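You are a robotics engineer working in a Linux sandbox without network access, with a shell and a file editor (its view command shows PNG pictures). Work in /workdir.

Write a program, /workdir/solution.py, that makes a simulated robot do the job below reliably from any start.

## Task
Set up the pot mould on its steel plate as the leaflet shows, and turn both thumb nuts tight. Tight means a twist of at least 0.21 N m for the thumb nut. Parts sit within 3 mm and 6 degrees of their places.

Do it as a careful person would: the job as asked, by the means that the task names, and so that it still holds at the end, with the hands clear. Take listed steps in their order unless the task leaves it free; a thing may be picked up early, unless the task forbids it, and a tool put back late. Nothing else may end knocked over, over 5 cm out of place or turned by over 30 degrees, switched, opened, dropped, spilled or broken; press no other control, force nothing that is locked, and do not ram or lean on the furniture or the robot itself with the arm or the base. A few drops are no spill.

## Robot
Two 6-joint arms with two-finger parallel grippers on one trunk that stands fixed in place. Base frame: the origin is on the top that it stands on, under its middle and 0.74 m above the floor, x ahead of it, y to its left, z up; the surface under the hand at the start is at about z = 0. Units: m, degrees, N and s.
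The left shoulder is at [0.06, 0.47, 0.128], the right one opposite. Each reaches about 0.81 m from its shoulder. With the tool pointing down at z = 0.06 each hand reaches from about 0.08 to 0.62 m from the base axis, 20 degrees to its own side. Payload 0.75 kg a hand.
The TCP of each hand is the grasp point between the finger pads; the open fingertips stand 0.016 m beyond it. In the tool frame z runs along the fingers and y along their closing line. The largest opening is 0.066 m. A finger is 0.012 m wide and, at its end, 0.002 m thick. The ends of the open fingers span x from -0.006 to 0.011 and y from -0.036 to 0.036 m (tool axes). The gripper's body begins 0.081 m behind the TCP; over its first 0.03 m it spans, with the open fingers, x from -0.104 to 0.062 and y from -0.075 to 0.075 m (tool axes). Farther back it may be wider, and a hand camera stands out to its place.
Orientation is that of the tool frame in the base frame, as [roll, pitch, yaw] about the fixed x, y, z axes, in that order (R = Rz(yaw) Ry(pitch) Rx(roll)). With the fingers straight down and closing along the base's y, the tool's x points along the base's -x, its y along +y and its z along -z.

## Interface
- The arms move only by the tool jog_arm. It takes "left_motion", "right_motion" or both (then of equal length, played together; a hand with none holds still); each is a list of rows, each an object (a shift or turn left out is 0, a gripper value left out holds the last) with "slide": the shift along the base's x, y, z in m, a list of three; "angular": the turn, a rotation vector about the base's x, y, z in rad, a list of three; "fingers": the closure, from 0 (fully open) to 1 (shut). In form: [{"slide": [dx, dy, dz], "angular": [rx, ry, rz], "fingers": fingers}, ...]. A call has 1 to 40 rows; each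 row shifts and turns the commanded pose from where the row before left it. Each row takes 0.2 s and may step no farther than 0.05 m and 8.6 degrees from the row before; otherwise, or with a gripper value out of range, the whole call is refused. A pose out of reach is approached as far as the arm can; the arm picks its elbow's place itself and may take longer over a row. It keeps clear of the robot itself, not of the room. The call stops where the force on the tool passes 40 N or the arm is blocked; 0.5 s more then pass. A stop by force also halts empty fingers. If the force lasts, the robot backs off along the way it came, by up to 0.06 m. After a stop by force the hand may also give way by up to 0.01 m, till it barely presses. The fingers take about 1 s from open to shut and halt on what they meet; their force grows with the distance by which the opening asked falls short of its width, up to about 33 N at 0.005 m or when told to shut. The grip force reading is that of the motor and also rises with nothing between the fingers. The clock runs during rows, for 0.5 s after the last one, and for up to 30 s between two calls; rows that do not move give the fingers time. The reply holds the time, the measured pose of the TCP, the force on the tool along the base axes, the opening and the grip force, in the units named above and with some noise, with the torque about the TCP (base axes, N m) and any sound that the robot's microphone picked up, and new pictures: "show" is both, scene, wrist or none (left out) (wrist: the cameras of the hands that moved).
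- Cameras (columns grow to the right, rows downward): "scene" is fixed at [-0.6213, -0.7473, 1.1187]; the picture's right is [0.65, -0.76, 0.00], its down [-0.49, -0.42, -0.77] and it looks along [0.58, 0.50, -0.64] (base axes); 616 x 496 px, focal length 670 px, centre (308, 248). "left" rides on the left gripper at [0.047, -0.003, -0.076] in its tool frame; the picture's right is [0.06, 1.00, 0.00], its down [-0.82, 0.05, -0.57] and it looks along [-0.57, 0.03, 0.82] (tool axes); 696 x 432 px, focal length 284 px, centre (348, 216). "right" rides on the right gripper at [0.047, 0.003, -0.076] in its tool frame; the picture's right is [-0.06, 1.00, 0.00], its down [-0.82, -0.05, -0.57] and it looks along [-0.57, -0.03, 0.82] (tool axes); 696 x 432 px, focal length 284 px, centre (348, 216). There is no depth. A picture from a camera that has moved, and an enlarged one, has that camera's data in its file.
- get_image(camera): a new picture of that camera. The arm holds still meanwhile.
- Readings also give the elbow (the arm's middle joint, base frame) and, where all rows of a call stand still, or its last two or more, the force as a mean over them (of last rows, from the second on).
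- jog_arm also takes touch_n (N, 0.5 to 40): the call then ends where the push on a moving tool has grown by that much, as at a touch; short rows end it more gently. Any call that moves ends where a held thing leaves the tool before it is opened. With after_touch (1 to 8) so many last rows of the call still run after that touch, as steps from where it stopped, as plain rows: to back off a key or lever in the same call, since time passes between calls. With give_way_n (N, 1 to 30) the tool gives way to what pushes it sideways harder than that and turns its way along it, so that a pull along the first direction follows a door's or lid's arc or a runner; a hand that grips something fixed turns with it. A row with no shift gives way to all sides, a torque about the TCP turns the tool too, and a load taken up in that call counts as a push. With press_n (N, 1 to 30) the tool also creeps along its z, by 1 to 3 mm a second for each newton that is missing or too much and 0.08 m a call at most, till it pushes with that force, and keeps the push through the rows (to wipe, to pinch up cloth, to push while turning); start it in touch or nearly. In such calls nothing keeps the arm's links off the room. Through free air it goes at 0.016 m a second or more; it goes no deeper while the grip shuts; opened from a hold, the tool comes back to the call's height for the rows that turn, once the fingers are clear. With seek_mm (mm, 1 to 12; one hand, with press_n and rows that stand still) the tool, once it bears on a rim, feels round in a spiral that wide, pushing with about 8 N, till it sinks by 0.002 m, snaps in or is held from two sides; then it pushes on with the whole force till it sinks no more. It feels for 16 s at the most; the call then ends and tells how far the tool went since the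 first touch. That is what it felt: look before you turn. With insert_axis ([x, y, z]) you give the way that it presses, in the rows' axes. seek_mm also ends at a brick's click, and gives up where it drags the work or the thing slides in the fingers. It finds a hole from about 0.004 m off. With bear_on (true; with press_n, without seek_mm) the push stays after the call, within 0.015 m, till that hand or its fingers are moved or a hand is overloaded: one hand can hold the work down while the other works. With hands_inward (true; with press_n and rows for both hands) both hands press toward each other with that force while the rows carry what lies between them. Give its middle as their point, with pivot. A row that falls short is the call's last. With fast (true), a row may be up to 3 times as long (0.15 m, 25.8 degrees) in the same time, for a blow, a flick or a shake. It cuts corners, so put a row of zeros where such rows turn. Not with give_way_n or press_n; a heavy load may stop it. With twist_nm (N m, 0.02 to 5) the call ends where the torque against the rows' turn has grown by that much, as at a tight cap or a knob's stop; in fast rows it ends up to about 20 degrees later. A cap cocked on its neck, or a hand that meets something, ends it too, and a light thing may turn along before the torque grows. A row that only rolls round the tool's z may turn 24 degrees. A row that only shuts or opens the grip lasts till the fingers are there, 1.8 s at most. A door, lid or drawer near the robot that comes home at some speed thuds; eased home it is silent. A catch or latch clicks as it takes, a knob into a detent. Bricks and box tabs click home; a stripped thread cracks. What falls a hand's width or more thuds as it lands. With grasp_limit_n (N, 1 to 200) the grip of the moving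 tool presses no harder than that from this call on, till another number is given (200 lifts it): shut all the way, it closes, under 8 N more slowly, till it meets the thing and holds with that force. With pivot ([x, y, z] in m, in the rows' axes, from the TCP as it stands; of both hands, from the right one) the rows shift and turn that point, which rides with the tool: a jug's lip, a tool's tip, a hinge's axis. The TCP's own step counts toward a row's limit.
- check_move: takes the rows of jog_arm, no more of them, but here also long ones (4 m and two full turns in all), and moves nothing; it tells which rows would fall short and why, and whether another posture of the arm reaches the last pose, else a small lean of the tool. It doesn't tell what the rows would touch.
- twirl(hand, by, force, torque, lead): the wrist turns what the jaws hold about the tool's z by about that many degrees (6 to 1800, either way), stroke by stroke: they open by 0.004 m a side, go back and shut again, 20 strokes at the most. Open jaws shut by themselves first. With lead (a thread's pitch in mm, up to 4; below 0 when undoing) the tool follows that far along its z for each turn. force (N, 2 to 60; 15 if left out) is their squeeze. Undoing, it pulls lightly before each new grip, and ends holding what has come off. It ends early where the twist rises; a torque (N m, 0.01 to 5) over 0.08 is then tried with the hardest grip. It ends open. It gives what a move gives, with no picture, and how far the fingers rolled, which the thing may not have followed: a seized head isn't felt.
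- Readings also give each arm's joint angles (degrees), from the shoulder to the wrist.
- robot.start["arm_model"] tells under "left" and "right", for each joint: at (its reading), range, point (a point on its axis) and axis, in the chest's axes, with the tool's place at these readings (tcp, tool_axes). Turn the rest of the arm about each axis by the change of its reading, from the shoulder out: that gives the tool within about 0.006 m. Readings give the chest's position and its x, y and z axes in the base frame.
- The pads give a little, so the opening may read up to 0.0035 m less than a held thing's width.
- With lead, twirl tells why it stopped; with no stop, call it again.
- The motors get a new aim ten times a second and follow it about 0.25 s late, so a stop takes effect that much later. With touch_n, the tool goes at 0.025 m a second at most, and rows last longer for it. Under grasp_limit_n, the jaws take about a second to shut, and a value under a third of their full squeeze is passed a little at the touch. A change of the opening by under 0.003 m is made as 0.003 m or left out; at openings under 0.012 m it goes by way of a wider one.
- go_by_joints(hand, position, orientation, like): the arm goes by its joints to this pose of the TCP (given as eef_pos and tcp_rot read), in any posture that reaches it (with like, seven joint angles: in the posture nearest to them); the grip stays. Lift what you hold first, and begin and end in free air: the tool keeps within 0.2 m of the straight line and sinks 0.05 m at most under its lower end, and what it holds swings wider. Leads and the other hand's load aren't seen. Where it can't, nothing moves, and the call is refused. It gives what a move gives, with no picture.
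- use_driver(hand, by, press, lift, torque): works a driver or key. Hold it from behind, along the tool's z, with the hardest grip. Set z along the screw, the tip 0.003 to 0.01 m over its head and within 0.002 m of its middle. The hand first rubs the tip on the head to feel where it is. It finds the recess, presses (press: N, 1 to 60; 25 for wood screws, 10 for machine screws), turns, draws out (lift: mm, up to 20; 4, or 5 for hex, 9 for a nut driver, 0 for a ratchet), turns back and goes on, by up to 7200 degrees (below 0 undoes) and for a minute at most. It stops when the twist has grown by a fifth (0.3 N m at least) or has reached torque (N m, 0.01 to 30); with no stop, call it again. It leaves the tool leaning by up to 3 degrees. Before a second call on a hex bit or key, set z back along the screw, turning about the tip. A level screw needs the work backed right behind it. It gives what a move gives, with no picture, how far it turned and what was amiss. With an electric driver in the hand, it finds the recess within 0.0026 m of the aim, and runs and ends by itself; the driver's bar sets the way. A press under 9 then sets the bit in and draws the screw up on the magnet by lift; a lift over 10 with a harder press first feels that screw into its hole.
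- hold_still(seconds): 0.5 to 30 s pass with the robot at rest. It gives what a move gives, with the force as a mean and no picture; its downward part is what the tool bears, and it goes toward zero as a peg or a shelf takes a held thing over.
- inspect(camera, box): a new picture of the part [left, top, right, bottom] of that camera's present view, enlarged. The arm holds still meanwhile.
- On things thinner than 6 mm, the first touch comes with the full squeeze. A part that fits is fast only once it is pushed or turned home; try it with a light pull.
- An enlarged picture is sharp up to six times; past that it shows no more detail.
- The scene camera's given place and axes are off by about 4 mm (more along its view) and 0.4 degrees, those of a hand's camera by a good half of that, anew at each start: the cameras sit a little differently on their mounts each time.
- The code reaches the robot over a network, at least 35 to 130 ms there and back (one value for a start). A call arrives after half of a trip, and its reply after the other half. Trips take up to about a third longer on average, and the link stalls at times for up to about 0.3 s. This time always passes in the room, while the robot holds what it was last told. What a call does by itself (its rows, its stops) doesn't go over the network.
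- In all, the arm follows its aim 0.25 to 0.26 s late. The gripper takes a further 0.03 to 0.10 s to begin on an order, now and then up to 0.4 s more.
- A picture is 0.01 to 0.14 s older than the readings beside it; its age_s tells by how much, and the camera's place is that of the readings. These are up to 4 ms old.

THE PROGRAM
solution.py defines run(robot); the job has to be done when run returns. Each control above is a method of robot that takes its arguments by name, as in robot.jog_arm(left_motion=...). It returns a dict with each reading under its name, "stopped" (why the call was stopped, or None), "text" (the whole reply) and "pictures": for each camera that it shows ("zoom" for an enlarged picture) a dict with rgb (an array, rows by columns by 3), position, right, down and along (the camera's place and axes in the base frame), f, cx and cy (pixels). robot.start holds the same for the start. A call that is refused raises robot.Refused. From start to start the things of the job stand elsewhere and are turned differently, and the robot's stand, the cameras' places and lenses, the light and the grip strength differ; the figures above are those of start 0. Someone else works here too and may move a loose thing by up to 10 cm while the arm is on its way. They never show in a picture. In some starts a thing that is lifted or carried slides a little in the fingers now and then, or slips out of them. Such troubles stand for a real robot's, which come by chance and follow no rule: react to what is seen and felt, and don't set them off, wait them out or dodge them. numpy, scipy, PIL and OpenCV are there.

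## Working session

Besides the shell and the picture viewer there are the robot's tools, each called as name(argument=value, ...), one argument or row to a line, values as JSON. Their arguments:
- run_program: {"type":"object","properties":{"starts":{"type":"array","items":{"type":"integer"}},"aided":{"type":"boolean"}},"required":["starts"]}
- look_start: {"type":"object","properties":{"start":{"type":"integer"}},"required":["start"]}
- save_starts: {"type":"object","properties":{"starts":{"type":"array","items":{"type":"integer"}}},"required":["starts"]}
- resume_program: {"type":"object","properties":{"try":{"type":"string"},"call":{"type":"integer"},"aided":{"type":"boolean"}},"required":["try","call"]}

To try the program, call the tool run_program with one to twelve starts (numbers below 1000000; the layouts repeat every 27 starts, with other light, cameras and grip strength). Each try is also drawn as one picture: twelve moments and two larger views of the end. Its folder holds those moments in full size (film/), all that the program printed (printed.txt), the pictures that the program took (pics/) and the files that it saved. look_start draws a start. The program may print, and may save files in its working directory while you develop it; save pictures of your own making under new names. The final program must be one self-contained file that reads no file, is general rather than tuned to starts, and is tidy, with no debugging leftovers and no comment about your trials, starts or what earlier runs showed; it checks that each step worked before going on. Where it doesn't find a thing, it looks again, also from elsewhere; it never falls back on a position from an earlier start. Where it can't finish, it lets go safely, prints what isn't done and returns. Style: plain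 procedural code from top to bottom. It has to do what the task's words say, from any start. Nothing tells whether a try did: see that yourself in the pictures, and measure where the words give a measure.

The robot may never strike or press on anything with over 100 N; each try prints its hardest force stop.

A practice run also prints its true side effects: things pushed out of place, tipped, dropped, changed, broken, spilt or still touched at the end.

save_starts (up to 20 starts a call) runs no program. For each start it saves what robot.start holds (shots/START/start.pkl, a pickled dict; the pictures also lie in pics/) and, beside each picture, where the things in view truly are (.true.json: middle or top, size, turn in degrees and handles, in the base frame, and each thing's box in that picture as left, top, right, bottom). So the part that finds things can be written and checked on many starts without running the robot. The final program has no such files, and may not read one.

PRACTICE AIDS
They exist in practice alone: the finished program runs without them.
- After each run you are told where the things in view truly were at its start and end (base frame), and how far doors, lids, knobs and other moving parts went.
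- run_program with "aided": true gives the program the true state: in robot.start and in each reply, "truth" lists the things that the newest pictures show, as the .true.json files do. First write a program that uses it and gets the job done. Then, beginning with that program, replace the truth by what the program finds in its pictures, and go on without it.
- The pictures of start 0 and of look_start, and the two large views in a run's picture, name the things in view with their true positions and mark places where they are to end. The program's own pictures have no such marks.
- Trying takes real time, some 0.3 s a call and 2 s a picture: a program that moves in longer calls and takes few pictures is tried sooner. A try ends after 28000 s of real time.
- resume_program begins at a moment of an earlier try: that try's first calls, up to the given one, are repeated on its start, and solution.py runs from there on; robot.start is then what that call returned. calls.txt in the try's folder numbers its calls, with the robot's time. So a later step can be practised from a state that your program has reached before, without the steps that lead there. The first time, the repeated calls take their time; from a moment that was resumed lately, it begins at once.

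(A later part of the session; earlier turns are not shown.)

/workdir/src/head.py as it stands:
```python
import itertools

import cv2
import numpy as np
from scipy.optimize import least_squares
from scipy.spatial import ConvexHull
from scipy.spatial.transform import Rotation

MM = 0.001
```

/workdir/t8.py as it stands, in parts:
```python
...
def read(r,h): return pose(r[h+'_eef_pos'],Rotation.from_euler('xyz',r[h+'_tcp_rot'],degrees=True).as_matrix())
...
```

View /workdir/v/a.png

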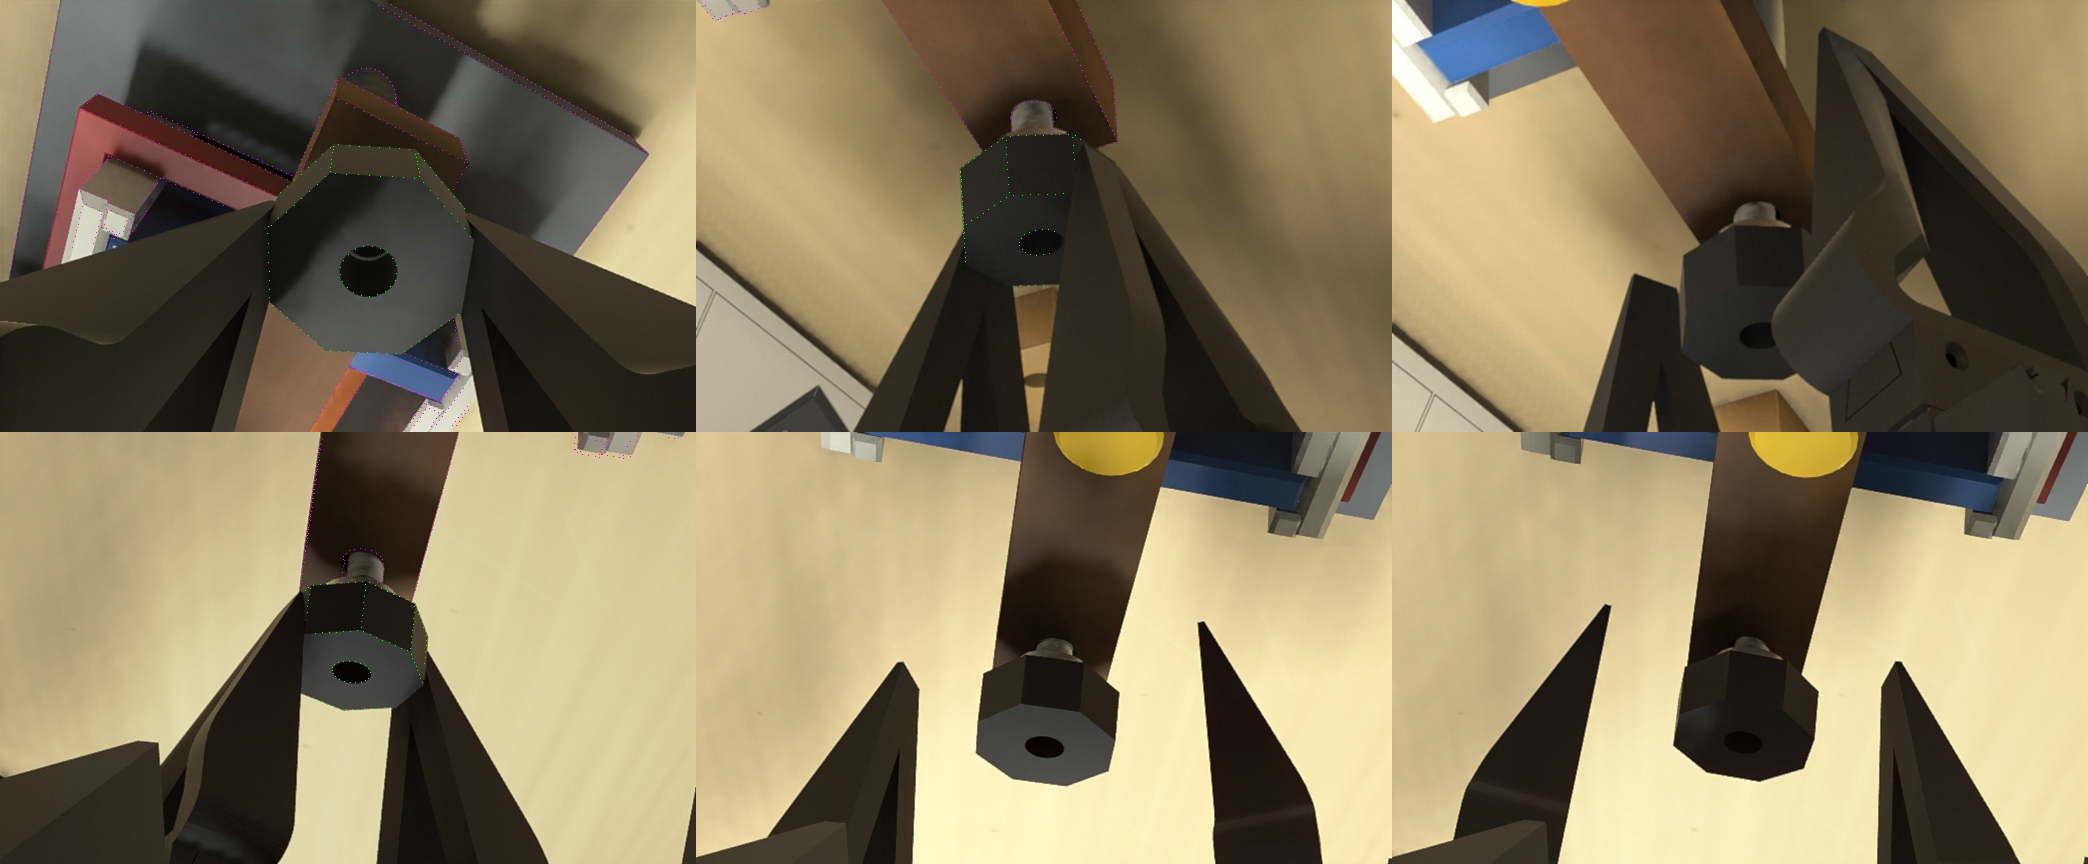

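```bash
cd /workdir
cat > src/e7.py <<'E'
def run(robot):
    f=open('log.txt','w')
    def show(tag,r):
        print(tag,r['stopped'],r['left_eef_pos'],r['left_tcp_rot'],'F',r['left_wrist_force'],'T',r['left_torque'],r['left_gripper_width'],r['left_grasp_force'],r['left_joint angles'],[l for l in r['text'].split('\n') if not l.startswith(('left_','right_','time_s','chest'))],file=f,flush=True)
    def nut(tag):
        t=robot.get_image(camera='scene')['truth']
        print('   ',tag,[x for x in t if x['name']=='thumb nut' and x['centre'][2]>.05 or 'plate' in x['name']],file=f,flush=True)
    r=robot.hold_still(seconds=0.5); show('start',r); nut('start')
    print(robot.start.get('arm_model'),file=f)
    def roll(deg,dz,step=8,**k):
        n=int(abs(deg)/step+.999); out=None
        while n>0:
            m=min(n,39); d=deg*m/n; z=dz*m/n
            axis=Rotation.from_euler('xyz',r['left_tcp_rot'],degrees=True).as_matrix()[:,2]
            out=robot.jog_arm(left_motion=[{'angular':(axis*np.radians(d/m)).tolist(),'slide':[0,0,z/m]}]*m+[{}],**k)
            n-=m; deg-=d; dz-=z
            if out['stopped']: break
        return out
    def fingers(v): return robot.jog_arm(left_motion=[{'fingers':v},{},{}])
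    q6=r['left_joint angles'][-1]
    show('q6 %s'%q6,roll(20,0)); nut('a')
    show('b',roll(90,-.0003)); nut('b')
    for k in range(12):
        show('open',fingers(1-.046/.066))
        show('back',roll(-270,0))
        show('shut',fingers(1))
        for j in range(3):
            x=roll(90,-.0003,step=6,twist_nm=0.15); show('turn',x)
            if x['stopped']: break
        nut('stroke %d'%k)
        if x['stopped']: break
    for j in range(6):
        show('more',roll(2,0,step=1)); nut('more')
E
cat src/head.py src/e7.py > solution.py; sed -n 480,486p runs/014_start11/calls.txt; python3 -c "
import pickle;s=pickle.load(open('shots/11/start.pkl','rb'));print([(j['at'],j['range']) for j in s['arm_model']['left']['joints']] if 'joints' in s['arm_model']['left'] else s['arm_model']['left'])"
```

```text
480 825.7 s jog_arm
481 825.8 s get_image
482 825.8 s inspect
483 825.9 s inspect
484 825.9 s inspect
485 892.9 s twirl
486 892.9 s inspect
{'at': [50.59, 10.64, 0.0, 71.73, 0.14, 98.39, 50.57], 'range': [[-175.0, 175.0], [-104.0, 70.0], [0.0, 0.0], [2.0, 178.0], [-175.0, 175.0], [-105.0, 126.0], [-175.0, 175.0]], 'point': [[0.06, 0.47, -0.048], [0.06, 0.47, 0.0], [0.06, 0.47, 0.0], [0.1323, 0.382, 0.2839], [0.2582, 0.2288, 0.3104], [0.3211, 0.1523, 0.3237], [0.32, 0.1532, 0.219]], 'axis': [[0.0, 0.0, -1.0], [0.7726, 0.6349, 0.0], [0.0, 0.0, 0.0], [0.7726, 0.6349, 0.0], [-0.6293, 0.7657, -0.1327], [0.7728, 0.6347, -0.0025], [0.0104, -0.0087, 0.9999]], 'slides': [False, False, False, False, False, False, False], 'tcp': [0.3191, 0.154, 0.124], 'tool_axes': [[-1.0, -0.0003, 0.0096], [-0.0002, 1.0, 0.0087], [-0.0096, 0.0087, -0.9999]]}
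```

resume_program(
  try="runs/014_start11",
  call=484,
  aided=true,
)

```text
start 11: the program ran to its end; ended at 1017 s after 74 calls; force stops 0; side effects: mould nut is still touched; picture: runs/015_start11/film.png
truly, at the start (base frame, m): mould plate middle [0.277, 0.006, 0.051], turned -92.0 degrees; mould core middle [0.021, -0.242, 0.023], turned 112.0 degrees; long wall middle [0.049, 0.252, 0.031], turned 159.0 degrees; end wall middle [0.267, 0.332, 0.031], turned -105.0 degrees; long wall middle [0.193, 0.291, 0.031], turned -87.0 degrees; end wall middle [0.395, 0.103, 0.031], turned -87.0 degrees; collar middle [0.437, -0.304, 0.006], turned -173.0 degrees; clamp bar middle [0.146, -0.018, 0.007], turned -97.0 degrees; drain pin middle [0.264, 0.2, 0.03], turned 138.0 degrees; drain pin middle [0.443, -0.039, 0.03], turned 81.0 degrees; thumb nut middle [0.373, 0.206, 0.009], turned -10.0 degrees; thumb nut middle [0.494, -0.067, 0.009], turned -25.0 degrees; leaflet middle [0.541, 0.234, 0.133], turned -90.0 degrees; pin holder middle [0.368, 0.355, 0.011], turned -90.0 degrees
truly, at the end (base frame, m): mould plate middle [0.277, 0.006, 0.051], turned -92.0 degrees; mould core middle [0.277, 0.006, 0.033], turned 88.0 degrees; long wall middle [0.325, 0.005, 0.041], turned 88.0 degrees; end wall middle [0.279, 0.072, 0.041], turned 178.0 degrees; long wall middle [0.229, 0.008, 0.041], turned -92.0 degrees; end wall middle [0.275, -0.06, 0.041], turned -2.0 degrees; collar middle [0.277, 0.007, 0.046], turned -92.0 degrees; clamp bar middle [0.277, 0.007, 0.079], turned -92.0 degrees; drain pin middle [0.278, 0.033, 0.074], turned 122.0 degrees; thumb nut middle [0.281, 0.114, 0.095], turned -92.0 degrees; thumb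 nut middle [0.494, -0.067, 0.009], turned -25.0 degrees; pin holder middle [0.368, 0.355, 0.011], turned -90.0 degrees; leaflet middle [0.541, 0.234, 0.133], turned -90.0 degrees
```

```bash
cd /workdir; grep -v "^{\|^None" runs/015_start11/log.txt | sed -e "s/'name': //g; s/'size': \[[^]]*\], //g; s/{'mould plate'[^}]*}, //" | cut -c1-250 | grep -v "^open\|^back" | head -90
```

```text
start None [0.2789, 0.1022, 0.1187] [176.2, 2.3, 106.0] F [0.4, -0.9, 4.9] T [0.42, 0.1, 0.03] 0.0286 33.0 [60.7, 13.9, 0.0, 92.9, -3.4, 70.1, -12.1] []
    start [{'thumb nut', 'centre': [0.281, 0.115, 0.104], 'yaw': -47.0, 'tilt': 0, 'foot_top_z': [0.095, 0.113]}]
q6 -12.1 None [0.2783, 0.1017, 0.1174] [175.9, 1.0, 86.4] F [3.0, -6.0, 9.1] T [0.48, 0.28, 0.11] 0.0286 33.1 [60.7, 14.1, 0.0, 93.0, -3.2, 70.0, -31.9] ["left joints allow a turn about the tool's z of: [140.0, -200.0]"]
    a [{'thumb nut', 'centre': [0.281, 0.114, 0.103], 'yaw': -67.0, 'tilt': 0, 'foot_top_z': [0.094, 0.112]}]
b None [0.276, 0.1041, 0.1168] [179.7, -3.4, -3.5] F [-7.0, 11.0, 2.3] T [-0.72, -0.22, 0.06] 0.0286 33.5 [60.7, 14.1, 0.0, 93.0, -2.9, 70.8, -121.9] ["left joints allow a turn about the tool's z of: [50.0, -290.0]"]
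    b [{'thumb nut', 'centre': [0.281, 0.114, 0.102], 'yaw': -157.0, 'tilt': 0, 'foot_top_z': [0.093, 0.111]}]
shut None [0.2785, 0.1045, 0.1139] [-176.1, 0.3, -93.9] F [-2.4, 5.2, 0.9] T [-0.21, 0.09, -0.06] 0.0286 32.9 [60.7, 14.5, 0.0, 93.0, -3.6, 70.7, 148.0] ["left joints allow a turn about the tool's z of: [320.0, -20.0]"]
turn None [0.2789, 0.1038, 0.1137] [179.9, 4.2, 176.7] F [3.6, -6.1, 8.0] T [0.25, 0.25, 0.11] 0.0286 33.0 [60.8, 14.5, 0.0, 93.0, -3.8, 70.4, 58.7] ["left joints allow a turn about the tool's z of: [230.0, -110.0]"]
turn None [0.2784, 0.1033, 0.1133] [176.1, 0.2, 86.4] F [0.4, -1.1, 3.0] T [0.34, -0.42, 0.04] 0.0286 32.7 [60.7, 14.5, 0.0, 93.1, -3.4, 70.2, -31.8] ["left joints allow a turn about the tool's z of: [140.0, -200.0]"]
turn None [0.2779, 0.104, 0.1128] [179.9, -3.5, -3.2] F [-4.2, 8.2, -0.5] T [-0.47, -0.32, 0.11] 0.0286 33.0 [60.6, 14.5, 0.0, 93.1, -3.1, 70.3, -121.7] ["left joints allow a turn about the tool's z of: [50.0, -290.0]"]
    stroke 0 [{'thumb nut', 'centre': [0.281, 0.114, 0.101], 'yaw': -66.0, 'tilt': 0, 'foot_top_z': [0.092, 0.11]}]
shut None [0.2785, 0.1041, 0.1138] [-176.2, 0.2, -93.5] F [-2.6, 5.5, 1.4] T [-0.15, 0.01, -0.02] 0.0286 33.5 [60.7, 14.6, 0.0, 92.9, -3.5, 70.6, 148.3] ["left joints allow a turn about the tool's z of: [320.0, -20.0]"]
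turn None [0.2786, 0.1038, 0.1135] [179.8, 4.0, 176.9] F [-2.8, 7.1, -0.6] T [-0.49, -0.28, 0.04] 0.0286 32.5 [60.8, 14.6, 0.0, 92.9, -3.7, 70.5, 58.8] ["left joints allow a turn about the tool's z of: [230.0, -110.0]"]
turn None [0.2784, 0.1035, 0.1131] [176.1, 0.1, 86.5] F [1.3, -4.1, 3.8] T [0.53, -0.22, 0.08] 0.0286 32.2 [60.7, 14.5, 0.0, 93.2, -3.5, 70.2, -31.7] ["left joints allow a turn about the tool's z of: [140.0, -200.0]"]
turn None [0.2782, 0.1038, 0.1127] [179.9, -3.7, -3.4] F [-2.5, 4.2, 0.2] T [-0.34, -0.28, 0.06] 0.0286 32.4 [60.6, 14.5, 0.0, 93.2, -3.3, 70.2, -121.7] ["left joints allow a turn about the tool's z of: [50.0, -290.0]"]
    stroke 1 [{'thumb nut', 'centre': [0.281, 0.114, 0.1], 'yaw': 24.0, 'tilt': 0, 'foot_top_z': [0.091, 0.109]}]
shut None [0.2784, 0.1043, 0.114] [-176.2, 0.2, -93.6] F [-2.3, 5.2, 0.9] T [-0.16, 0.11, -0.02] 0.0286 32.3 [60.7, 14.6, 0.0, 92.9, -3.5, 70.7, 148.1] ["left joints allow a turn about the tool's z of: [320.0, -20.0]"]
turn None [0.2786, 0.1039, 0.1137] [179.9, 4.0, 176.9] F [0.5, 1.1, 2.3] T [-0.08, 0.02, 0.09] 0.0286 32.8 [60.8, 14.6, 0.0, 92.9, -3.6, 70.5, 58.8] ["left joints allow a turn about the tool's z of: [230.0, -110.0]"]
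turn None [0.2784, 0.1037, 0.1132] [176.0, 0.0, 86.8] F [0.0, -2.6, 5.5] T [0.53, -0.11, 0.07] 0.0286 33.2 [60.8, 14.6, 0.0, 93.0, -3.6, 70.3, -31.3] ["left joints allow a turn about the tool's z of: [140.0, -200.0]"]
turn None [0.2782, 0.104, 0.1128] [-180.0, -3.6, -3.0] F [-3.5, 5.5, -0.2] T [-0.4, -0.27, 0.09] 0.0286 32.9 [60.6, 14.6, 0.0, 93.1, -3.3, 70.4, -121.3] ["left joints allow a turn about the tool's z of: [50.0, -290.0]"]
    stroke 2 [{'thumb nut', 'centre': [0.281, 0.114, 0.099], 'yaw': 114.0, 'tilt': 0, 'foot_top_z': [0.09, 0.108]}]
shut None [0.2784, 0.1041, 0.1131] [-176.2, 0.1, -93.4] F [-3.5, 5.3, 0.5] T [-0.06, -0.26, -0.01] 0.0286 33.3 [60.7, 14.6, 0.0, 93.0, -3.4, 70.5, 148.3] ["left joints allow a turn about the tool's z of: [320.0, -20.0]"]
turn None [0.2785, 0.1039, 0.1128] [179.9, 3.9, 177.2] F [-5.3, 9.1, -0.2] T [-0.6, -0.39, 0.01] 0.0286 33.2 [60.7, 14.7, 0.0, 93.0, -3.6, 70.4, 59.0] ["left joints allow a turn about the tool's z of: [230.0, -110.0]"]
turn None [0.2783, 0.1037, 0.1126] [176.1, -0.1, 87.2] F [3.1, -6.0, 4.8] T [0.38, 0.0, 0.1] 0.0286 32.9 [60.8, 14.7, 0.0, 93.0, -3.6, 70.4, -30.9] ["left joints allow a turn about the tool's z of: [140.0, -200.0]"]
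turn None [0.2782, 0.1039, 0.1123] [180.0, -3.6, -3.2] F [-4.4, 5.7, 0.2] T [-0.3, -0.52, 0.01] 0.0286 33.3 [60.6, 14.7, 0.0, 93.1, -3.3, 70.3, -121.5] ["left joints allow a turn about the tool's z of: [50.0, -290.0]"]
    stroke 3 [{'thumb nut', 'centre': [0.281, 0.114, 0.099], 'yaw': -156.0, 'tilt': 0, 'foot_top_z': [0.089, 0.108]}]
shut None [0.2785, 0.1043, 0.1125] [-176.3, 0.3, -93.3] F [-4.5, 9.0, -0.2] T [-0.39, -0.03, -0.07] 0.0286 32.6 [60.6, 14.7, 0.0, 93.0, -3.4, 70.5, 148.4] ["left joints allow a turn about the tool's z of: [320.0, -20.0]"]
turn None [0.2789, 0.1038, 0.1123] [179.8, 3.9, 177.3] F [0.0, 0.3, 0.1] T [-0.13, -0.14, 0.08] 0.0286 33.0 [60.7, 14.8, 0.0, 93.0, -3.6, 70.4, 59.1] ["left joints allow a turn about the tool's z of: [230.0, -110.0]"]
turn None [0.2785, 0.1035, 0.1115] [176.1, -0.1, 87.2] F [4.4, -7.0, 5.8] T [0.42, -0.07, 0.12] 0.0286 33.2 [60.8, 14.8, 0.0, 93.0, -3.6, 70.3, -31.0] ["left joints allow a turn about the tool's z of: [140.0, -200.0]"]
turn None [0.2781, 0.104, 0.1112] [-179.9, -3.6, -2.9] F [-4.3, 6.8, 0.4] T [-0.18, -0.5, -0.02] 0.0286 33.1 [60.7, 14.8, 0.0, 93.1, -3.3, 70.3, -121.2] ["left joints allow a turn about the tool's z of: [50.0, -290.0]"]
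    stroke 4 [{'thumb nut', 'centre': [0.281, 0.114, 0.098], 'yaw': -66.0, 'tilt': 0, 'foot_top_z': [0.089, 0.107]}]
shut None [0.2785, 0.1038, 0.1114] [-176.3, 0.1, -93.1] F [-0.2, 2.4, 0.4] T [-0.24, 0.0, -0.02] 0.0286 32.8 [60.7, 14.8, 0.0, 93.0, -3.3, 70.3, 148.6] ["left joints allow a turn about the tool's z of: [320.0, -20.0]"]
turn None [0.2783, 0.1039, 0.1111] [179.8, 3.7, 177.3] F [-4.2, 7.0, -0.5] T [-0.53, -0.4, 0.03] 0.0286 32.5 [60.7, 14.8, 0.0, 93.0, -3.4, 70.4, 59.1] ["left joints allow a turn about the tool's z of: [230.0, -110.0]"]
turn None [0.2785, 0.1038, 0.111] [176.2, -0.2, 87.4] F [2.4, -7.1, 3.6] T [0.4, -0.1, 0.12] 0.0286 32.9 [60.7, 14.9, 0.0, 93.1, -3.6, 70.3, -30.8] ["left joints allow a turn about the tool's z of: [140.0, -200.0]"]
turn None [0.2787, 0.1038, 0.1107] [-179.9, -3.6, -2.9] F [0.1, -0.9, 0.5] T [0.34, -0.24, 0.03] 0.0286 33.2 [60.6, 14.8, 0.0, 93.2, -3.4, 70.1, -121.2] ["left joints allow a turn about the tool's z of: [50.0, -290.0]"]
    stroke 5 [{'thumb nut', 'centre': [0.281, 0.114, 0.097], 'yaw': 24.0, 'tilt': 0, 'foot_top_z': [0.088, 0.106]}]
shut None [0.2784, 0.104, 0.1116] [-176.3, 0.3, -92.8] F [0.0, 0.8, 0.7] T [0.16, 0.05, -0.09] 0.0286 32.5 [60.7, 14.8, 0.0, 93.0, -3.5, 70.4, 148.9] ["left joints allow a turn about the tool's z of: [320.0, -20.0]"]
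turn None [0.2787, 0.1036, 0.1114] [179.8, 3.9, 177.8] F [-1.7, 3.7, 0.4] T [-0.31, -0.29, 0.09] 0.0286 33.3 [60.7, 14.9, 0.0, 93.0, -3.6, 70.4, 59.6] ["left joints allow a turn about the tool's z of: [230.0, -110.0]"]
turn None [0.2784, 0.1034, 0.111] [176.2, -0.2, 87.7] F [-4.2, 5.0, 0.9] T [-0.37, -0.46, 0.1] 0.0286 32.8 [60.8, 14.9, 0.0, 93.0, -3.6, 70.4, -30.4] ["left joints allow a turn about the tool's z of: [140.0, -200.0]"]
turn None [0.2781, 0.1038, 0.1107] [-179.8, -3.6, -2.6] F [0.2, -1.9, -0.5] T [-0.05, -0.26, 0.03] 0.0286 32.7 [60.7, 14.9, 0.0, 93.1, -3.4, 70.3, -120.8] ["left joints allow a turn about the tool's z of: [50.0, -290.0]"]
    stroke 6 [{'thumb nut', 'centre': [0.281, 0.114, 0.096], 'yaw': 114.0, 'tilt': 0, 'foot_top_z': [0.087, 0.105]}]
shut None [0.2784, 0.1033, 0.1114] [-176.4, 0.1, -92.7] F [-1.6, 4.2, -0.8] T [-0.34, -0.04, -0.02] 0.0286 33.1 [60.7, 14.9, 0.0, 93.0, -3.3, 70.3, 148.9] ["left joints allow a turn about the tool's z of: [320.0, -20.0]"]
turn None [0.2779, 0.1038, 0.1112] [179.7, 3.6, 177.6] F [-3.9, 6.5, -0.4] T [-0.75, -0.33, -0.02] 0.0286 32.7 [60.7, 14.9, 0.0, 92.9, -3.4, 70.5, 59.4] ["left joints allow a turn about the tool's z of: [230.0, -110.0]"]
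turn None [0.2782, 0.1044, 0.1108] [176.3, -0.4, 88.1] F [4.2, -8.0, 7.6] T [0.46, 0.03, 0.2] 0.0286 33.0 [60.7, 14.9, 0.0, 93.0, -3.6, 70.5, -30.1] ["left joints allow a turn about the tool's z of: [140.0, -200.0]"]
turn stopped in row 4 (left hand): the torque grew by the amount asked; the commanded pose is now the measured one [0.2783, 0.1044, 0.1108] [176.6, -1.6, 67.5] F [-2.2, 4.8, -0.3] T [-0.45, -0.03, -0.39] 0.0286 32.7 [60.7, 14.9, 0.0, 93.0, -3.7, 70.5
    stroke 7 [{'thumb nut', 'centre': [0.281, 0.114, 0.095], 'yaw': -85.0, 'tilt': 0, 'foot_top_z': [0.086, 0.104]}]
more None [0.2783, 0.1044, 0.1108] [176.6, -1.7, 67.6] F [2.1, -5.0, 1.9] T [0.28, 0.1, 0.26] 0.0286 33.0 [60.8, 14.9, 0.0, 93.0, -3.7, 70.5, -50.5] ["left joints allow a turn about the tool's z of: [120.0, -220.0]"]
    more [{'thumb nut', 'centre': [0.281, 0.114, 0.095], 'yaw': -85.0, 'tilt': 0, 'foot_top_z': [0.086, 0.104]}]
more None [0.2783, 0.1043, 0.1108] [176.6, -1.7, 66.9] F [0.4, -2.9, 1.8] T [0.35, 0.07, 0.56] 0.0286 33.0 [60.8, 14.9, 0.0, 93.0, -3.7, 70.4, -51.2] ["left joints allow a turn about the tool's z of: [120.0, -220.0]"]
    more [{'thumb nut', 'centre': [0.281, 0.114, 0.095], 'yaw': -86.0, 'tilt': 0, 'foot_top_z': [0.086, 0.104]}]
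more None [0.2783, 0.1044, 0.1108] [176.6, -1.8, 65.1] F [1.4, -4.9, 3.5] T [0.37, 0.06, 0.55] 0.0286 32.9 [60.8, 14.9, 0.0, 93.0, -3.7, 70.4, -53.1] ["left joints allow a turn about the tool's z of: [120.0, -230.0]"]
    more [{'thumb nut', 'centre': [0.281, 0.114, 0.095], 'yaw': -87.0, 'tilt': 0, 'foot_top_z': [0.086, 0.104]}]
more None [0.2783, 0.1044, 0.1108] [176.7, -1.9, 63.0] F [1.9, -4.2, 3.2] T [0.33, -0.01, 0.55] 0.0286 32.8 [60.8, 14.9, 0.0, 93.0, -3.7, 70.4, -55.1] ["left joints allow a turn about the tool's z of: [110.0, -230.0]"]
    more [{'thumb nut', 'centre': [0.281, 0.114, 0.095], 'yaw': -89.0, 'tilt': 0, 'foot_top_z': [0.086, 0.104]}]
more None [0.2784, 0.1045, 0.1108] [176.8, -2.0, 60.9] F [-0.1, -1.7, 0.9] T [0.09, -0.12, 0.58] 0.0286 32.7 [60.7, 14.9, 0.0, 93.1, -3.6, 70.4, -57.3] ["left joints allow a turn about the tool's z of: [110.0, -230.0]"]
    more [{'thumb nut', 'centre': [0.281, 0.114, 0.095], 'yaw': -91.0, 'tilt': 0, 'foot_top_z': [0.086, 0.104]}]
more None [0.2784, 0.1046, 0.1108] [176.9, -2.1, 59.1] F [-0.7, -0.9, 0.4] T [0.04, -0.17, 0.62] 0.0287 33.4 [60.7, 14.9, 0.0, 93.1, -3.6, 70.4, -59.2] ["left joints allow a turn about the tool's z of: [110.0, -230.0]"]
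    more [{'thumb nut', 'centre': [0.281, 0.114, 0.095], 'yaw': -92.0, 'tilt': 0, 'foot_top_z': [0.086, 0.104]}]
```

```bash
cd /workdir; tail -2 runs/015_start11/calls.txt; python3 - <<'E'
s=open('src/e7.py').read()
i=s.index("    q6=r[")
open('src/e8.py','w').write(s[:i].replace("    print(robot.start.get('arm_model'),file=f)\n","")+"""    for j in range(24):
        show('more',roll(4,0,step=2)); nut('more')
    show('open',fingers(0.2))
""")
E
cat src/head.py src/e8.py > solution.py
```

```text
557 1016.9 s jog_arm
558 1016.9 s get_image
```

resume_program(
  try="runs/015_start11",
  call=556,
  aided=true,
)

```text
start 11: the program ran to its end; ended at 1048 s after 51 calls; force stops 0; side effects: none; picture: runs/016_start11/film.png
truly, at the start (base frame, m): mould plate middle [0.277, 0.006, 0.051], turned -92.0 degrees; mould core middle [0.021, -0.242, 0.023], turned 112.0 degrees; long wall middle [0.049, 0.252, 0.031], turned 159.0 degrees; end wall middle [0.267, 0.332, 0.031], turned -105.0 degrees; long wall middle [0.193, 0.291, 0.031], turned -87.0 degrees; end wall middle [0.395, 0.103, 0.031], turned -87.0 degrees; collar middle [0.437, -0.304, 0.006], turned -173.0 degrees; clamp bar middle [0.146, -0.018, 0.007], turned -97.0 degrees; drain pin middle [0.264, 0.2, 0.03], turned 138.0 degrees; drain pin middle [0.443, -0.039, 0.03], turned 81.0 degrees; thumb nut middle [0.373, 0.206, 0.009], turned -10.0 degrees; thumb nut middle [0.494, -0.067, 0.009], turned -25.0 degrees; leaflet middle [0.541, 0.234, 0.133], turned -90.0 degrees; pin holder middle [0.368, 0.355, 0.011], turned -90.0 degrees
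truly, at the end (base frame, m): mould plate middle [0.272, 0.01, 0.051], turned -90.0 degrees; mould core middle [0.272, 0.01, 0.033], turned 90.0 degrees; long wall middle [0.319, 0.01, 0.041], turned 90.0 degrees; end wall middle [0.272, 0.076, 0.041], turned -180.0 degrees; long wall middle [0.224, 0.01, 0.041], turned -90.0 degrees; end wall middle [0.272, -0.056, 0.041], turned 0.0 degrees; collar middle [0.271, 0.01, 0.046], turned -90.0 degrees; clamp bar middle [0.271, 0.011, 0.079], turned -90.0 degrees; drain pin middle [0.272, 0.037, 0.074], turned 124.0 degrees; drain pin middle [0.272, -0.015, 0.074], turned 117.0 degrees; thumb nut middle [0.271, 0.118, 0.095], turned -103.0 degrees; thumb nut middle [0.494, -0.067, 0.009], turned -25.0 degrees; leaflet middle [0.541, 0.234, 0.133], turned -90.0 degrees; pin holder middle [0.368, 0.355, 0.011], turned -90.0 degrees
```

```bash
cd /workdir; grep -v "^{\|^None" runs/016_start11/log.txt | sed -e "s/'name': //g; s/'size': \[[^]]*\], //g; s/{'mould plate'[^}]*}, //; s/\[\"left joints.*//; s/, 'tilt.*//" | cut -c1-200 | paste - - | sed -e 's/more None//; s/  */ /g' | head -26
```

```text
start None [0.2784, 0.1043, 0.111] [176.8, -2.0, 60.5] F [-0.6, -1.7, -0.4] T [0.2, 0.05, 0.47] 0.0286 32.8 [60.7, 14.9, 0.0, 93.1, -3.6, 70.4, -57.7] []	 start [{'thumb nut', 'centre': [0.281, 0.114, 0.095], 'yaw': -91.0
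 [0.2785, 0.1044, 0.1109] [177.0, -2.1, 57.4] F [-1.0, -0.2, -0.1] T [-0.2, -0.33, 0.67] 0.0287 33.2 [60.6, 14.9, 0.0, 93.1, -3.5, 70.4, -60.9] 	 more [{'thumb nut', 'centre': [0.281, 0.114, 0.095], 'yaw': -93.0
 [0.2786, 0.1046, 0.1109] [177.2, -2.2, 53.6] F [1.5, -4.5, 2.8] T [0.13, -0.09, 0.78] 0.0288 33.2 [60.5, 14.9, 0.0, 93.1, -3.3, 70.4, -64.9] 	 more [{'thumb nut', 'centre': [0.281, 0.114, 0.095], 'yaw': -95.0
 [0.2792, 0.1047, 0.1109] [177.4, -2.3, 49.6] F [-2.5, 2.6, 0.3] T [-0.23, -0.14, 0.74] 0.0292 32.8 [60.5, 14.9, 0.0, 93.1, -3.3, 70.4, -68.9] 	 more [{'thumb nut', 'centre': [0.281, 0.114, 0.095], 'yaw': -97.0
 [0.2799, 0.1054, 0.1107] [177.6, -2.5, 45.5] F [-0.9, 0.7, 1.7] T [0.08, -0.07, 0.64] 0.0295 33.4 [60.4, 14.9, 0.0, 93.1, -3.3, 70.5, -73.2] 	 more [{'thumb nut', 'centre': [0.281, 0.114, 0.095], 'yaw': -97.0
 [0.2807, 0.1063, 0.1107] [177.8, -2.8, 41.2] F [1.9, -1.9, 2.9] T [0.21, 0.09, 0.62] 0.0298 33.3 [60.3, 14.9, 0.0, 93.1, -3.4, 70.5, -77.6] 	 more [{'thumb nut', 'centre': [0.281, 0.114, 0.095], 'yaw': -98.0
 [0.2819, 0.1069, 0.1107] [178.0, -2.9, 36.6] F [-1.9, 6.5, 0.8] T [0.01, -0.24, 0.44] 0.0296 33.1 [60.1, 14.9, 0.0, 93.1, -3.4, 70.5, -82.3] 	 more [{'thumb nut', 'centre': [0.281, 0.114, 0.095], 'yaw': -98.0
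 [0.2823, 0.107, 0.1107] [178.1, -3.0, 34.2] F [1.5, 1.6, -0.2] T [0.28, -0.12, 0.79] 0.0295 33.0 [60.0, 14.9, 0.0, 93.1, -3.3, 70.4, -84.8] 	 more [{'thumb nut', 'centre': [0.281, 0.114, 0.095], 'yaw': -99.0
 [0.2836, 0.1067, 0.1108] [178.2, -3.2, 28.4] F [1.5, 2.5, 0.0] T [0.26, -0.07, 0.34] 0.0284 33.3 [59.9, 14.9, 0.0, 93.1, -3.4, 70.2, -90.7] 	 more [{'thumb nut', 'centre': [0.281, 0.114, 0.095], 'yaw': -100.0
 [0.2846, 0.1067, 0.1108] [178.4, -3.4, 24.7] F [-1.2, 11.9, -2.3] T [-0.6, -0.26, 0.39] 0.0278 33.6 [59.8, 14.9, 0.0, 93.0, -3.5, 70.2, -94.4] 	 more [{'thumb nut', 'centre': [0.281, 0.114, 0.095], 'yaw': -100.0
 [0.2858, 0.1067, 0.1109] [178.6, -3.5, 20.8] F [-0.3, 8.7, -3.1] T [-0.34, -0.34, 0.41] 0.0274 32.4 [59.7, 15.0, 0.0, 92.9, -3.5, 70.1, -98.6] 	 more [{'thumb nut', 'centre': [0.281, 0.114, 0.095], 'yaw': -100.0
 [0.2867, 0.1069, 0.1109] [178.8, -3.6, 17.2] F [2.8, 4.5, -0.5] T [-0.08, -0.23, 0.48] 0.0271 33.0 [59.6, 15.0, 0.0, 92.8, -3.5, 70.2, -102.1] 	 more [{'thumb nut', 'centre': [0.281, 0.114, 0.095], 'yaw': -101.0
 [0.2869, 0.107, 0.111] [179.0, -3.7, 13.3] F [3.0, 3.8, -0.1] T [0.02, -0.23, 0.52] 0.027 32.9 [59.5, 15.1, 0.0, 92.8, -3.5, 70.2, -106.1] 	 more [{'thumb nut', 'centre': [0.28, 0.114, 0.095], 'yaw': -101.0
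 [0.2872, 0.1069, 0.111] [179.2, -3.7, 10.8] F [3.9, 1.8, 0.3] T [-0.03, -0.21, 0.86] 0.0266 32.7 [59.5, 15.1, 0.0, 92.8, -3.5, 70.2, -108.7] 	 more [{'thumb nut', 'centre': [0.28, 0.115, 0.095], 'yaw': -101.0
 [0.2878, 0.1065, 0.111] [179.3, -3.7, 7.3] F [4.3, 0.4, -0.3] T [0.23, -0.14, 1.08] 0.0266 32.9 [59.4, 15.1, 0.0, 92.7, -3.4, 70.0, -112.3] 	 more [{'thumb nut', 'centre': [0.28, 0.115, 0.095], 'yaw': -103.0
 [0.2888, 0.1058, 0.1118] [179.7, -3.9, -0.2] F [3.2, 3.8, -0.9] T [-0.45, -0.38, 0.13] 0.0206 32.3 [59.4, 15.2, 0.0, 92.4, -3.5, 70.2, -119.8] 	 more [{'thumb nut', 'centre': [0.278, 0.115, 0.095], 'yaw': -104.0
 [0.2906, 0.106, 0.1128] [179.9, -4.0, -4.1] F [10.3, -2.4, -1.9] T [0.02, -0.16, 0.11] 0.0142 32.7 [59.1, 15.2, 0.0, 92.2, -3.5, 70.3, -123.9] 	 more [{'thumb nut', 'centre': [0.277, 0.116, 0.095], 'yaw': -104.0
more stopped in row 3 (left hand): the held thing left the tool; the commanded pose is now the measured one [0.2883, 0.1042, 0.1135] [179.9, -3.7, -8.7] F [-1.0, 2.6, -1.5] T [0.11, 0.2, 0.03] 0.0 25.	 more [{'thumb nut', 'centre': [0.271, 0.118, 0.095], 'yaw': -103.0
 [0.2883, 0.1041, 0.1136] [-179.9, -3.8, -12.2] F [1.9, -3.1, 1.9] T [0.27, 0.22, 0.1] 0.0 25.7 [59.4, 15.2, 0.0, 92.1, -3.1, 70.3, -131.9] 	 more [{'thumb nut', 'centre': [0.271, 0.118, 0.095], 'yaw': -103.0
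 [0.2884, 0.104, 0.1136] [-179.8, -3.6, -16.4] F [-0.8, 1.3, -0.5] T [-0.07, 0.09, 0.04] 0.0 25.1 [59.3, 15.2, 0.0, 92.0, -2.8, 70.3, -136.3] 	 more [{'thumb nut', 'centre': [0.271, 0.118, 0.095], 'yaw': -103.0
 [0.2884, 0.104, 0.1136] [-179.7, -3.5, -20.7] F [-2.4, 2.1, -1.5] T [0.04, -0.06, 0.02] 0.0 25.4 [59.2, 15.2, 0.0, 92.0, -2.6, 70.3, -140.8] 	 more [{'thumb nut', 'centre': [0.271, 0.118, 0.095], 'yaw': -103.0
 [0.2884, 0.1039, 0.1137] [-179.4, -3.4, -24.5] F [-3.3, 5.5, -3.4] T [-0.27, -0.25, -0.03] 0.0 25.6 [59.2, 15.2, 0.0, 92.0, -2.6, 70.3, -144.5] 	 more [{'thumb nut', 'centre': [0.271, 0.118, 0.095], 'yaw': -103.0
 [0.2883, 0.1039, 0.1139] [-179.3, -3.3, -28.2] F [-4.4, 8.3, -5.0] T [-0.46, -0.12, 0.05] 0.0 25.7 [59.1, 15.2, 0.0, 92.0, -2.4, 70.4, -148.4] 	 more [{'thumb nut', 'centre': [0.271, 0.118, 0.095], 'yaw': -103.0
 [0.2882, 0.1041, 0.1147] [-179.1, -3.0, -32.6] F [-5.4, 11.0, -4.8] T [-0.37, -0.35, -0.02] 0.0 25.7 [59.1, 15.2, 0.0, 91.8, -2.3, 70.7, -152.9] 	 more [{'thumb nut', 'centre': [0.271, 0.118, 0.095], 'yaw': -103.0
 [0.2882, 0.1041, 0.115] [-179.0, -2.8, -36.5] F [-6.1, 10.5, -5.4] T [-0.35, -0.33, 0.03] 0.0 25.7 [59.0, 15.2, 0.0, 91.7, -2.1, 70.8, -156.9] 	 more [{'thumb nut', 'centre': [0.271, 0.118, 0.095], 'yaw': -103.0
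open None [0.2875, 0.1036, 0.115] [-179.2, -2.7, -36.4] F [-2.2, 3.0, -0.6] T [-0.07, -0.19, 0.0] 0.0533 0.1 [59.0, 15.2, 0.0, 91.7, -1.9, 70.8, -156.9] 	
```

```bash
cd /workdir
python3 - <<'E'
import json,numpy as np
for n in range(27):
    t=json.load(open(f'shots/{n}/pics/000_scene.true.json'))['things']
    p=[x for x in t if x['name']=='mould plate'][0]; a=np.radians(p['yaw']); c=np.array(p['centre'][:2])
    d=[min(np.linalg.norm(c+s*.108*np.array([np.cos(a),np.sin(a)])-(.06,y)) for y in(.47,-.47)) for s in(-1,1)]
    h=[x for x in t if x['name']=='pin holder'][0]
    print(n,c,p['yaw'],np.round(d,3),'holder',h['centre'][:2],'pins',[x['centre'] for x in t if x['name']=='drain pin'])
E
```

```text
0 [ 0.348 -0.043] -93.0 [0.5   0.426] holder [0.418, 0.305] pins [[0.231, 0.054, 0.03], [0.026, 0.189, 0.03]]
1 [ 0.39  -0.051] 94.0 [0.459 0.524] holder [0.418, 0.305] pins [[0.448, 0.183, 0.03], [0.177, 0.292, 0.03]]
2 [ 0.301 -0.048] -12.0 [0.465 0.529] holder [0.318, 0.355] pins [[0.282, 0.449, 0.03], [0.076, 0.258, 0.03]]
3 [0.275 0.006] -86.0 [0.412 0.43 ] holder [0.368, 0.355] pins [[0.226, 0.279, 0.03], [0.189, 0.193, 0.03]]
4 [0.288 0.   ] -90.0 [0.428 0.428] holder [0.368, 0.355] pins [[0.521, 0.051, 0.03], [0.366, 0.254, 0.03]]
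5 [ 0.366 -0.086] -79.0 [0.533 0.429] holder [0.418, 0.305] pins [[0.403, 0.422, 0.03], [0.386, 0.364, 0.03]]
6 [ 0.327 -0.029] -92.0 [0.476 0.425] holder [0.418, 0.305] pins [[0.417, 0.206, 0.03], [0.353, 0.171, 0.03]]
7 [ 0.326 -0.064] -83.0 [0.496 0.409] holder [0.418, 0.305] pins [[0.365, 0.395, 0.03], [0.396, 0.124, 0.03]]
8 [ 0.331 -0.088] -83.0 [0.519 0.395] holder [0.418, 0.305] pins [[0.357, 0.413, 0.03], [0.467, 0.174, 0.03]]
9 [0.297 0.   ] -90.0 [0.433 0.433] holder [0.368, 0.355] pins [[0.365, 0.18, 0.03], [0.135, 0.249, 0.03]]
10 [ 0.343 -0.048] -78.0 [0.488 0.44 ] holder [0.418, 0.305] pins [[0.355, 0.441, 0.03], [0.115, 0.259, 0.03]]
11 [0.277 0.006] -92.0 [0.419 0.425] holder [0.368, 0.355] pins [[0.264, 0.2, 0.03], [0.443, -0.039, 0.03]]
12 [ 0.396 -0.082] 1.0 [0.448 0.591] holder [0.318, 0.305] pins [[-0.045, 0.238, 0.03], [0.252, 0.062, 0.03]]
13 [ 0.329 -0.051] -92.0 [0.495 0.409] holder [0.368, 0.305] pins [[0.274, 0.391, 0.03], [0.414, 0.181, 0.03]]
14 [ 0.411 -0.045] -85.0 [0.532 0.48 ] holder [0.468, 0.355] pins [[0.127, 0.242, 0.03], [0.228, 0.379, 0.03]]
15 [ 0.355 -0.059] -75.0 [0.502 0.445] holder [0.418, 0.305] pins [[0.281, 0.254, 0.03], [0.262, 0.37, 0.03]]
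16 [ 0.182 -0.065] -93.0 [0.446 0.319] holder [0.218, 0.305] pins [[0.002, 0.309, 0.03], [0.168, 0.353, 0.03]]
17 [ 0.243 -0.007] 86.0 [0.396 0.416] holder [0.368, 0.355] pins [[0.359, 0.129, 0.03], [0.372, 0.234, 0.03]]
18 [ 0.338 -0.05 ] -90.0 [0.497 0.418] holder [0.418, 0.305] pins [[0.464, 0.101, 0.03], [0.343, 0.188, 0.03]]
19 [ 0.392 -0.015] -98.0 [0.513 0.471] holder [0.468, 0.355] pins [[0.384, 0.335, 0.03], [0.234, 0.429, 0.03]]
20 [ 0.478 -0.096] 3.0 [0.482 0.649] holder [0.418, 0.305] pins [[0.416, 0.21, 0.03], [0.219, 0.346, 0.03]]
21 [ 0.338 -0.05 ] -90.0 [0.497 0.418] holder [0.418, 0.305] pins [[0.262, 0.154, 0.03], [0.406, 0.132, 0.03]]
22 [ 0.28  -0.019] -87.0 [0.437 0.411] holder [0.368, 0.355] pins [[0.066, 0.225, 0.03], [0.415, 0.339, 0.03]]
23 [ 0.306 -0.01 ] -112.0 [0.476 0.414] holder [0.368, 0.355] pins [[0.055, 0.263, 0.03], [0.417, 0.355, 0.03]]
24 [ 0.388 -0.024] -90.0 [0.507 0.471] holder [0.468, 0.355] pins [[0.34, 0.246, 0.03], [0.508, 0.059, 0.03]]
25 [0.288 0.   ] -90.0 [0.428 0.428] holder [0.368, 0.355] pins [[0.315, 0.426, 0.03], [0.191, 0.258, 0.03]]
26 [ 0.324 -0.057] -90.0 [0.495 0.403] holder [0.418, 0.305] pins [[0.477, -0.026, 0.03], [0.162, 0.314, 0.03]]
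```

```bash
cd /workdir; awk '/^(k[0-9]+ )*\[(34[3-9]|35[0-5])\]/' runs/014_start3/log.txt | cut -c1-150 | grep -v work; echo; awk '/^(k[0-9]+ )*\[(29[0-9]|30[0-6])\]/' runs/014_start3/log.txt | cut -c1-150 | grep -v work | head -20;  grep -B12 "short" runs/014_start11/log.txt | grep -A12 "TRUE clamp" | cut -c1-220 | head -14
```

```text
k46 k47 [348]    settle   0.4  -0.0  -1.0 /  0.3   0.3  -0.0 miss 0.34
k48 k49 [348]   line up   0.1   0.4  -0.9 /  0.5   0.3  -0.0 miss 0.45
[350]    lower 61.1 lag -1.0   1.8   0.6   0.6 / -0.1  -0.3   0.2 [7.1, -32.8, 3.3] 
[351]    lower 56.1 lag -0.4   1.6   0.6   2.1 / -0.3  -0.3   0.2 [8.3, -31.1, 3.6] 
[353]    lower 51.1 lag 0.2   1.2   1.4  -1.1 / -0.1  -0.2   0.2 [-1.7, 5.4, -2.9] 
[354]    lower 46.1 lag -1.1   1.2   0.6   3.4 / -0.3  -0.2   0.1 [2.3, -12.9, 4.6] 
[354]   short 49.5

[290]    lower 40.8 lag -0.2   0.1   0.6   0.3 /  0.2  -0.2  -0.2 [1.6, -2.5, 6.7] 
[291]    lower 35.8 lag 0.3  -0.0   1.0  -0.2 /  0.2  -0.2  -0.1 [2.2, -3.6, 6.2] 
[293]    lower 30.8 lag -0.2   0.1   0.9   0.4 /  0.3  -0.2  -0.3 [1.4, -2.4, 6.1] 
[294]    lower 25.8 lag 0.4  -0.1   1.3   0.2 /  0.2  -0.3  -0.3 [1.8, -2.8, 6.7] 
[295]    lower 20.8 lag 0.2  -0.0   0.7  -0.5 /  0.4  -0.3  -0.4 [1.6, -4.3, 5.6] 
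[297]    lower 15.8 lag -0.5   0.0   0.8  -0.6 /  0.2  -0.3  -0.3 [1.1, -2.8, 6.5] 
[298]    lower 10.8 lag -0.6  -0.0   1.2  -1.0 /  0.2  -0.1  -0.5 [1.0, -2.9, 5.2] 
[300]    lower 7.5 lag -1.0  -0.1   1.0   0.2 /  0.2  -0.1  -0.5 [1.3, -2.8, 6.6] 
[301]    lower 5.0 lag -0.4   0.1   0.6   0.1 /  0.2  -0.2  -0.4 [1.3, -2.5, 6.2] 
[302]    lower 2.5 lag 0.1  -0.2   1.0   0.2 /  0.1  -0.2  -0.6 [1.8, -4.4, 6.0] 
[303]    lower -0.0 lag 0.2   0.2   0.6   0.3 /  0.3  -0.1  -0.6 [1.8, -3.0, 6.0] 
[304]    lower -2.5 lag 0.3   0.2   0.3   2.4 /  0.1  -0.2  -0.5 [5.4, -10.5, 15.8] 
[305]    lower -5.0 lag 0.9   0.3   0.1   4.8 / -0.0  -0.3  -0.5 [3.9, -9.0, 17.7] 
[306]    lower -7.5 lag 1.5   0.4   0.0   7.3 / -0.1  -0.4  -0.5 [3.8, -6.7, 19.6] 
[306]   short -0.2
[574]    lower 28.7 lag 1.4   0.3   0.1   1.0 / -0.0  -0.1   0.1 [1.3, -5.1, 5.8] TRUE clamp bar [0.277, 0.007, 0.109] yaw -92.0 tilt 1 [0.101, 0.117]
[576]    lower 23.7 lag 1.0   0.5   0.4   0.7 / -0.0  -0.2   0.0 [2.4, -7.1, 5.3] TRUE clamp bar [0.277, 0.007, 0.104] yaw -92.0 tilt 1 [0.096, 0.111]
[577]    lower 18.7 lag 0.7   0.7   0.8   0.5 / -0.1  -0.2   0.1 [2.0, -7.2, 6.0] TRUE clamp bar [0.277, 0.007, 0.098] yaw -92.0 tilt 1 [0.091, 0.106]
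[578]    lower 13.7 lag 0.5   0.5   0.7   0.2 / -0.1  -0.2   0.0 [2.2, -6.9, 5.3] TRUE clamp bar [0.277, 0.007, 0.093] yaw -92.0 tilt 1 [0.085, 0.101]
[580]    lower 9.1 lag 0.2   0.3   1.0   1.5 / -0.2  -0.1   0.1 [2.7, -5.9, 5.6] TRUE clamp bar [0.277, 0.007, 0.09] yaw -92.0 tilt 1 [0.081, 0.098]
[581]    lower 5.5 lag 0.8   0.1   0.8   2.0 / -0.3  -0.1   0.0 [1.4, -5.0, 5.8] TRUE clamp bar [0.277, 0.007, 0.086] yaw -92.0 tilt 1 [0.078, 0.095]
[582]    lower 3.0 lag 1.4   0.2   1.0   2.4 / -0.3  -0.1   0.0 [1.9, -5.7, 5.4] TRUE clamp bar [0.277, 0.007, 0.084] yaw -92.0 tilt 1 [0.076, 0.093]
[584]    lower 0.5 lag 2.0   0.3   1.0   2.2 / -0.3  -0.1   0.0 [1.0, -5.3, 6.6] TRUE clamp bar [0.277, 0.007, 0.082] yaw -92.0 tilt 1 [0.073, 0.09]
[585]    lower -2.0 lag 2.2   0.2   1.0   2.8 / -0.3  -0.1   0.1 [2.6, -6.8, 6.9] TRUE clamp bar [0.277, 0.007, 0.08] yaw -92.0 tilt 1 [0.072, 0.087]
[586]    lower -4.5 lag 2.8   0.3   1.0   4.6 / -0.4  -0.1  -0.0 [4.7, -13.9, 15.2] TRUE clamp bar [0.277, 0.007, 0.079] yaw -92.0 tilt 0 [0.072, 0.086]
[587]    lower -7.0 lag 3.4   0.4   1.0   7.1 / -0.5  -0.2  -0.0 [4.0, -13.2, 16.1] TRUE clamp bar [0.277, 0.007, 0.079] yaw -92.0 tilt 1 [0.072, 0.086]
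[588]    lower -9.5 lag 4.0   0.5   0.9   9.6 / -0.6  -0.2  -0.0 [1.8, -6.6, 17.7] TRUE clamp bar [0.277, 0.007, 0.079] yaw -92.0 tilt 1 [0.072, 0.086]
[588]   short 0.1
--
```

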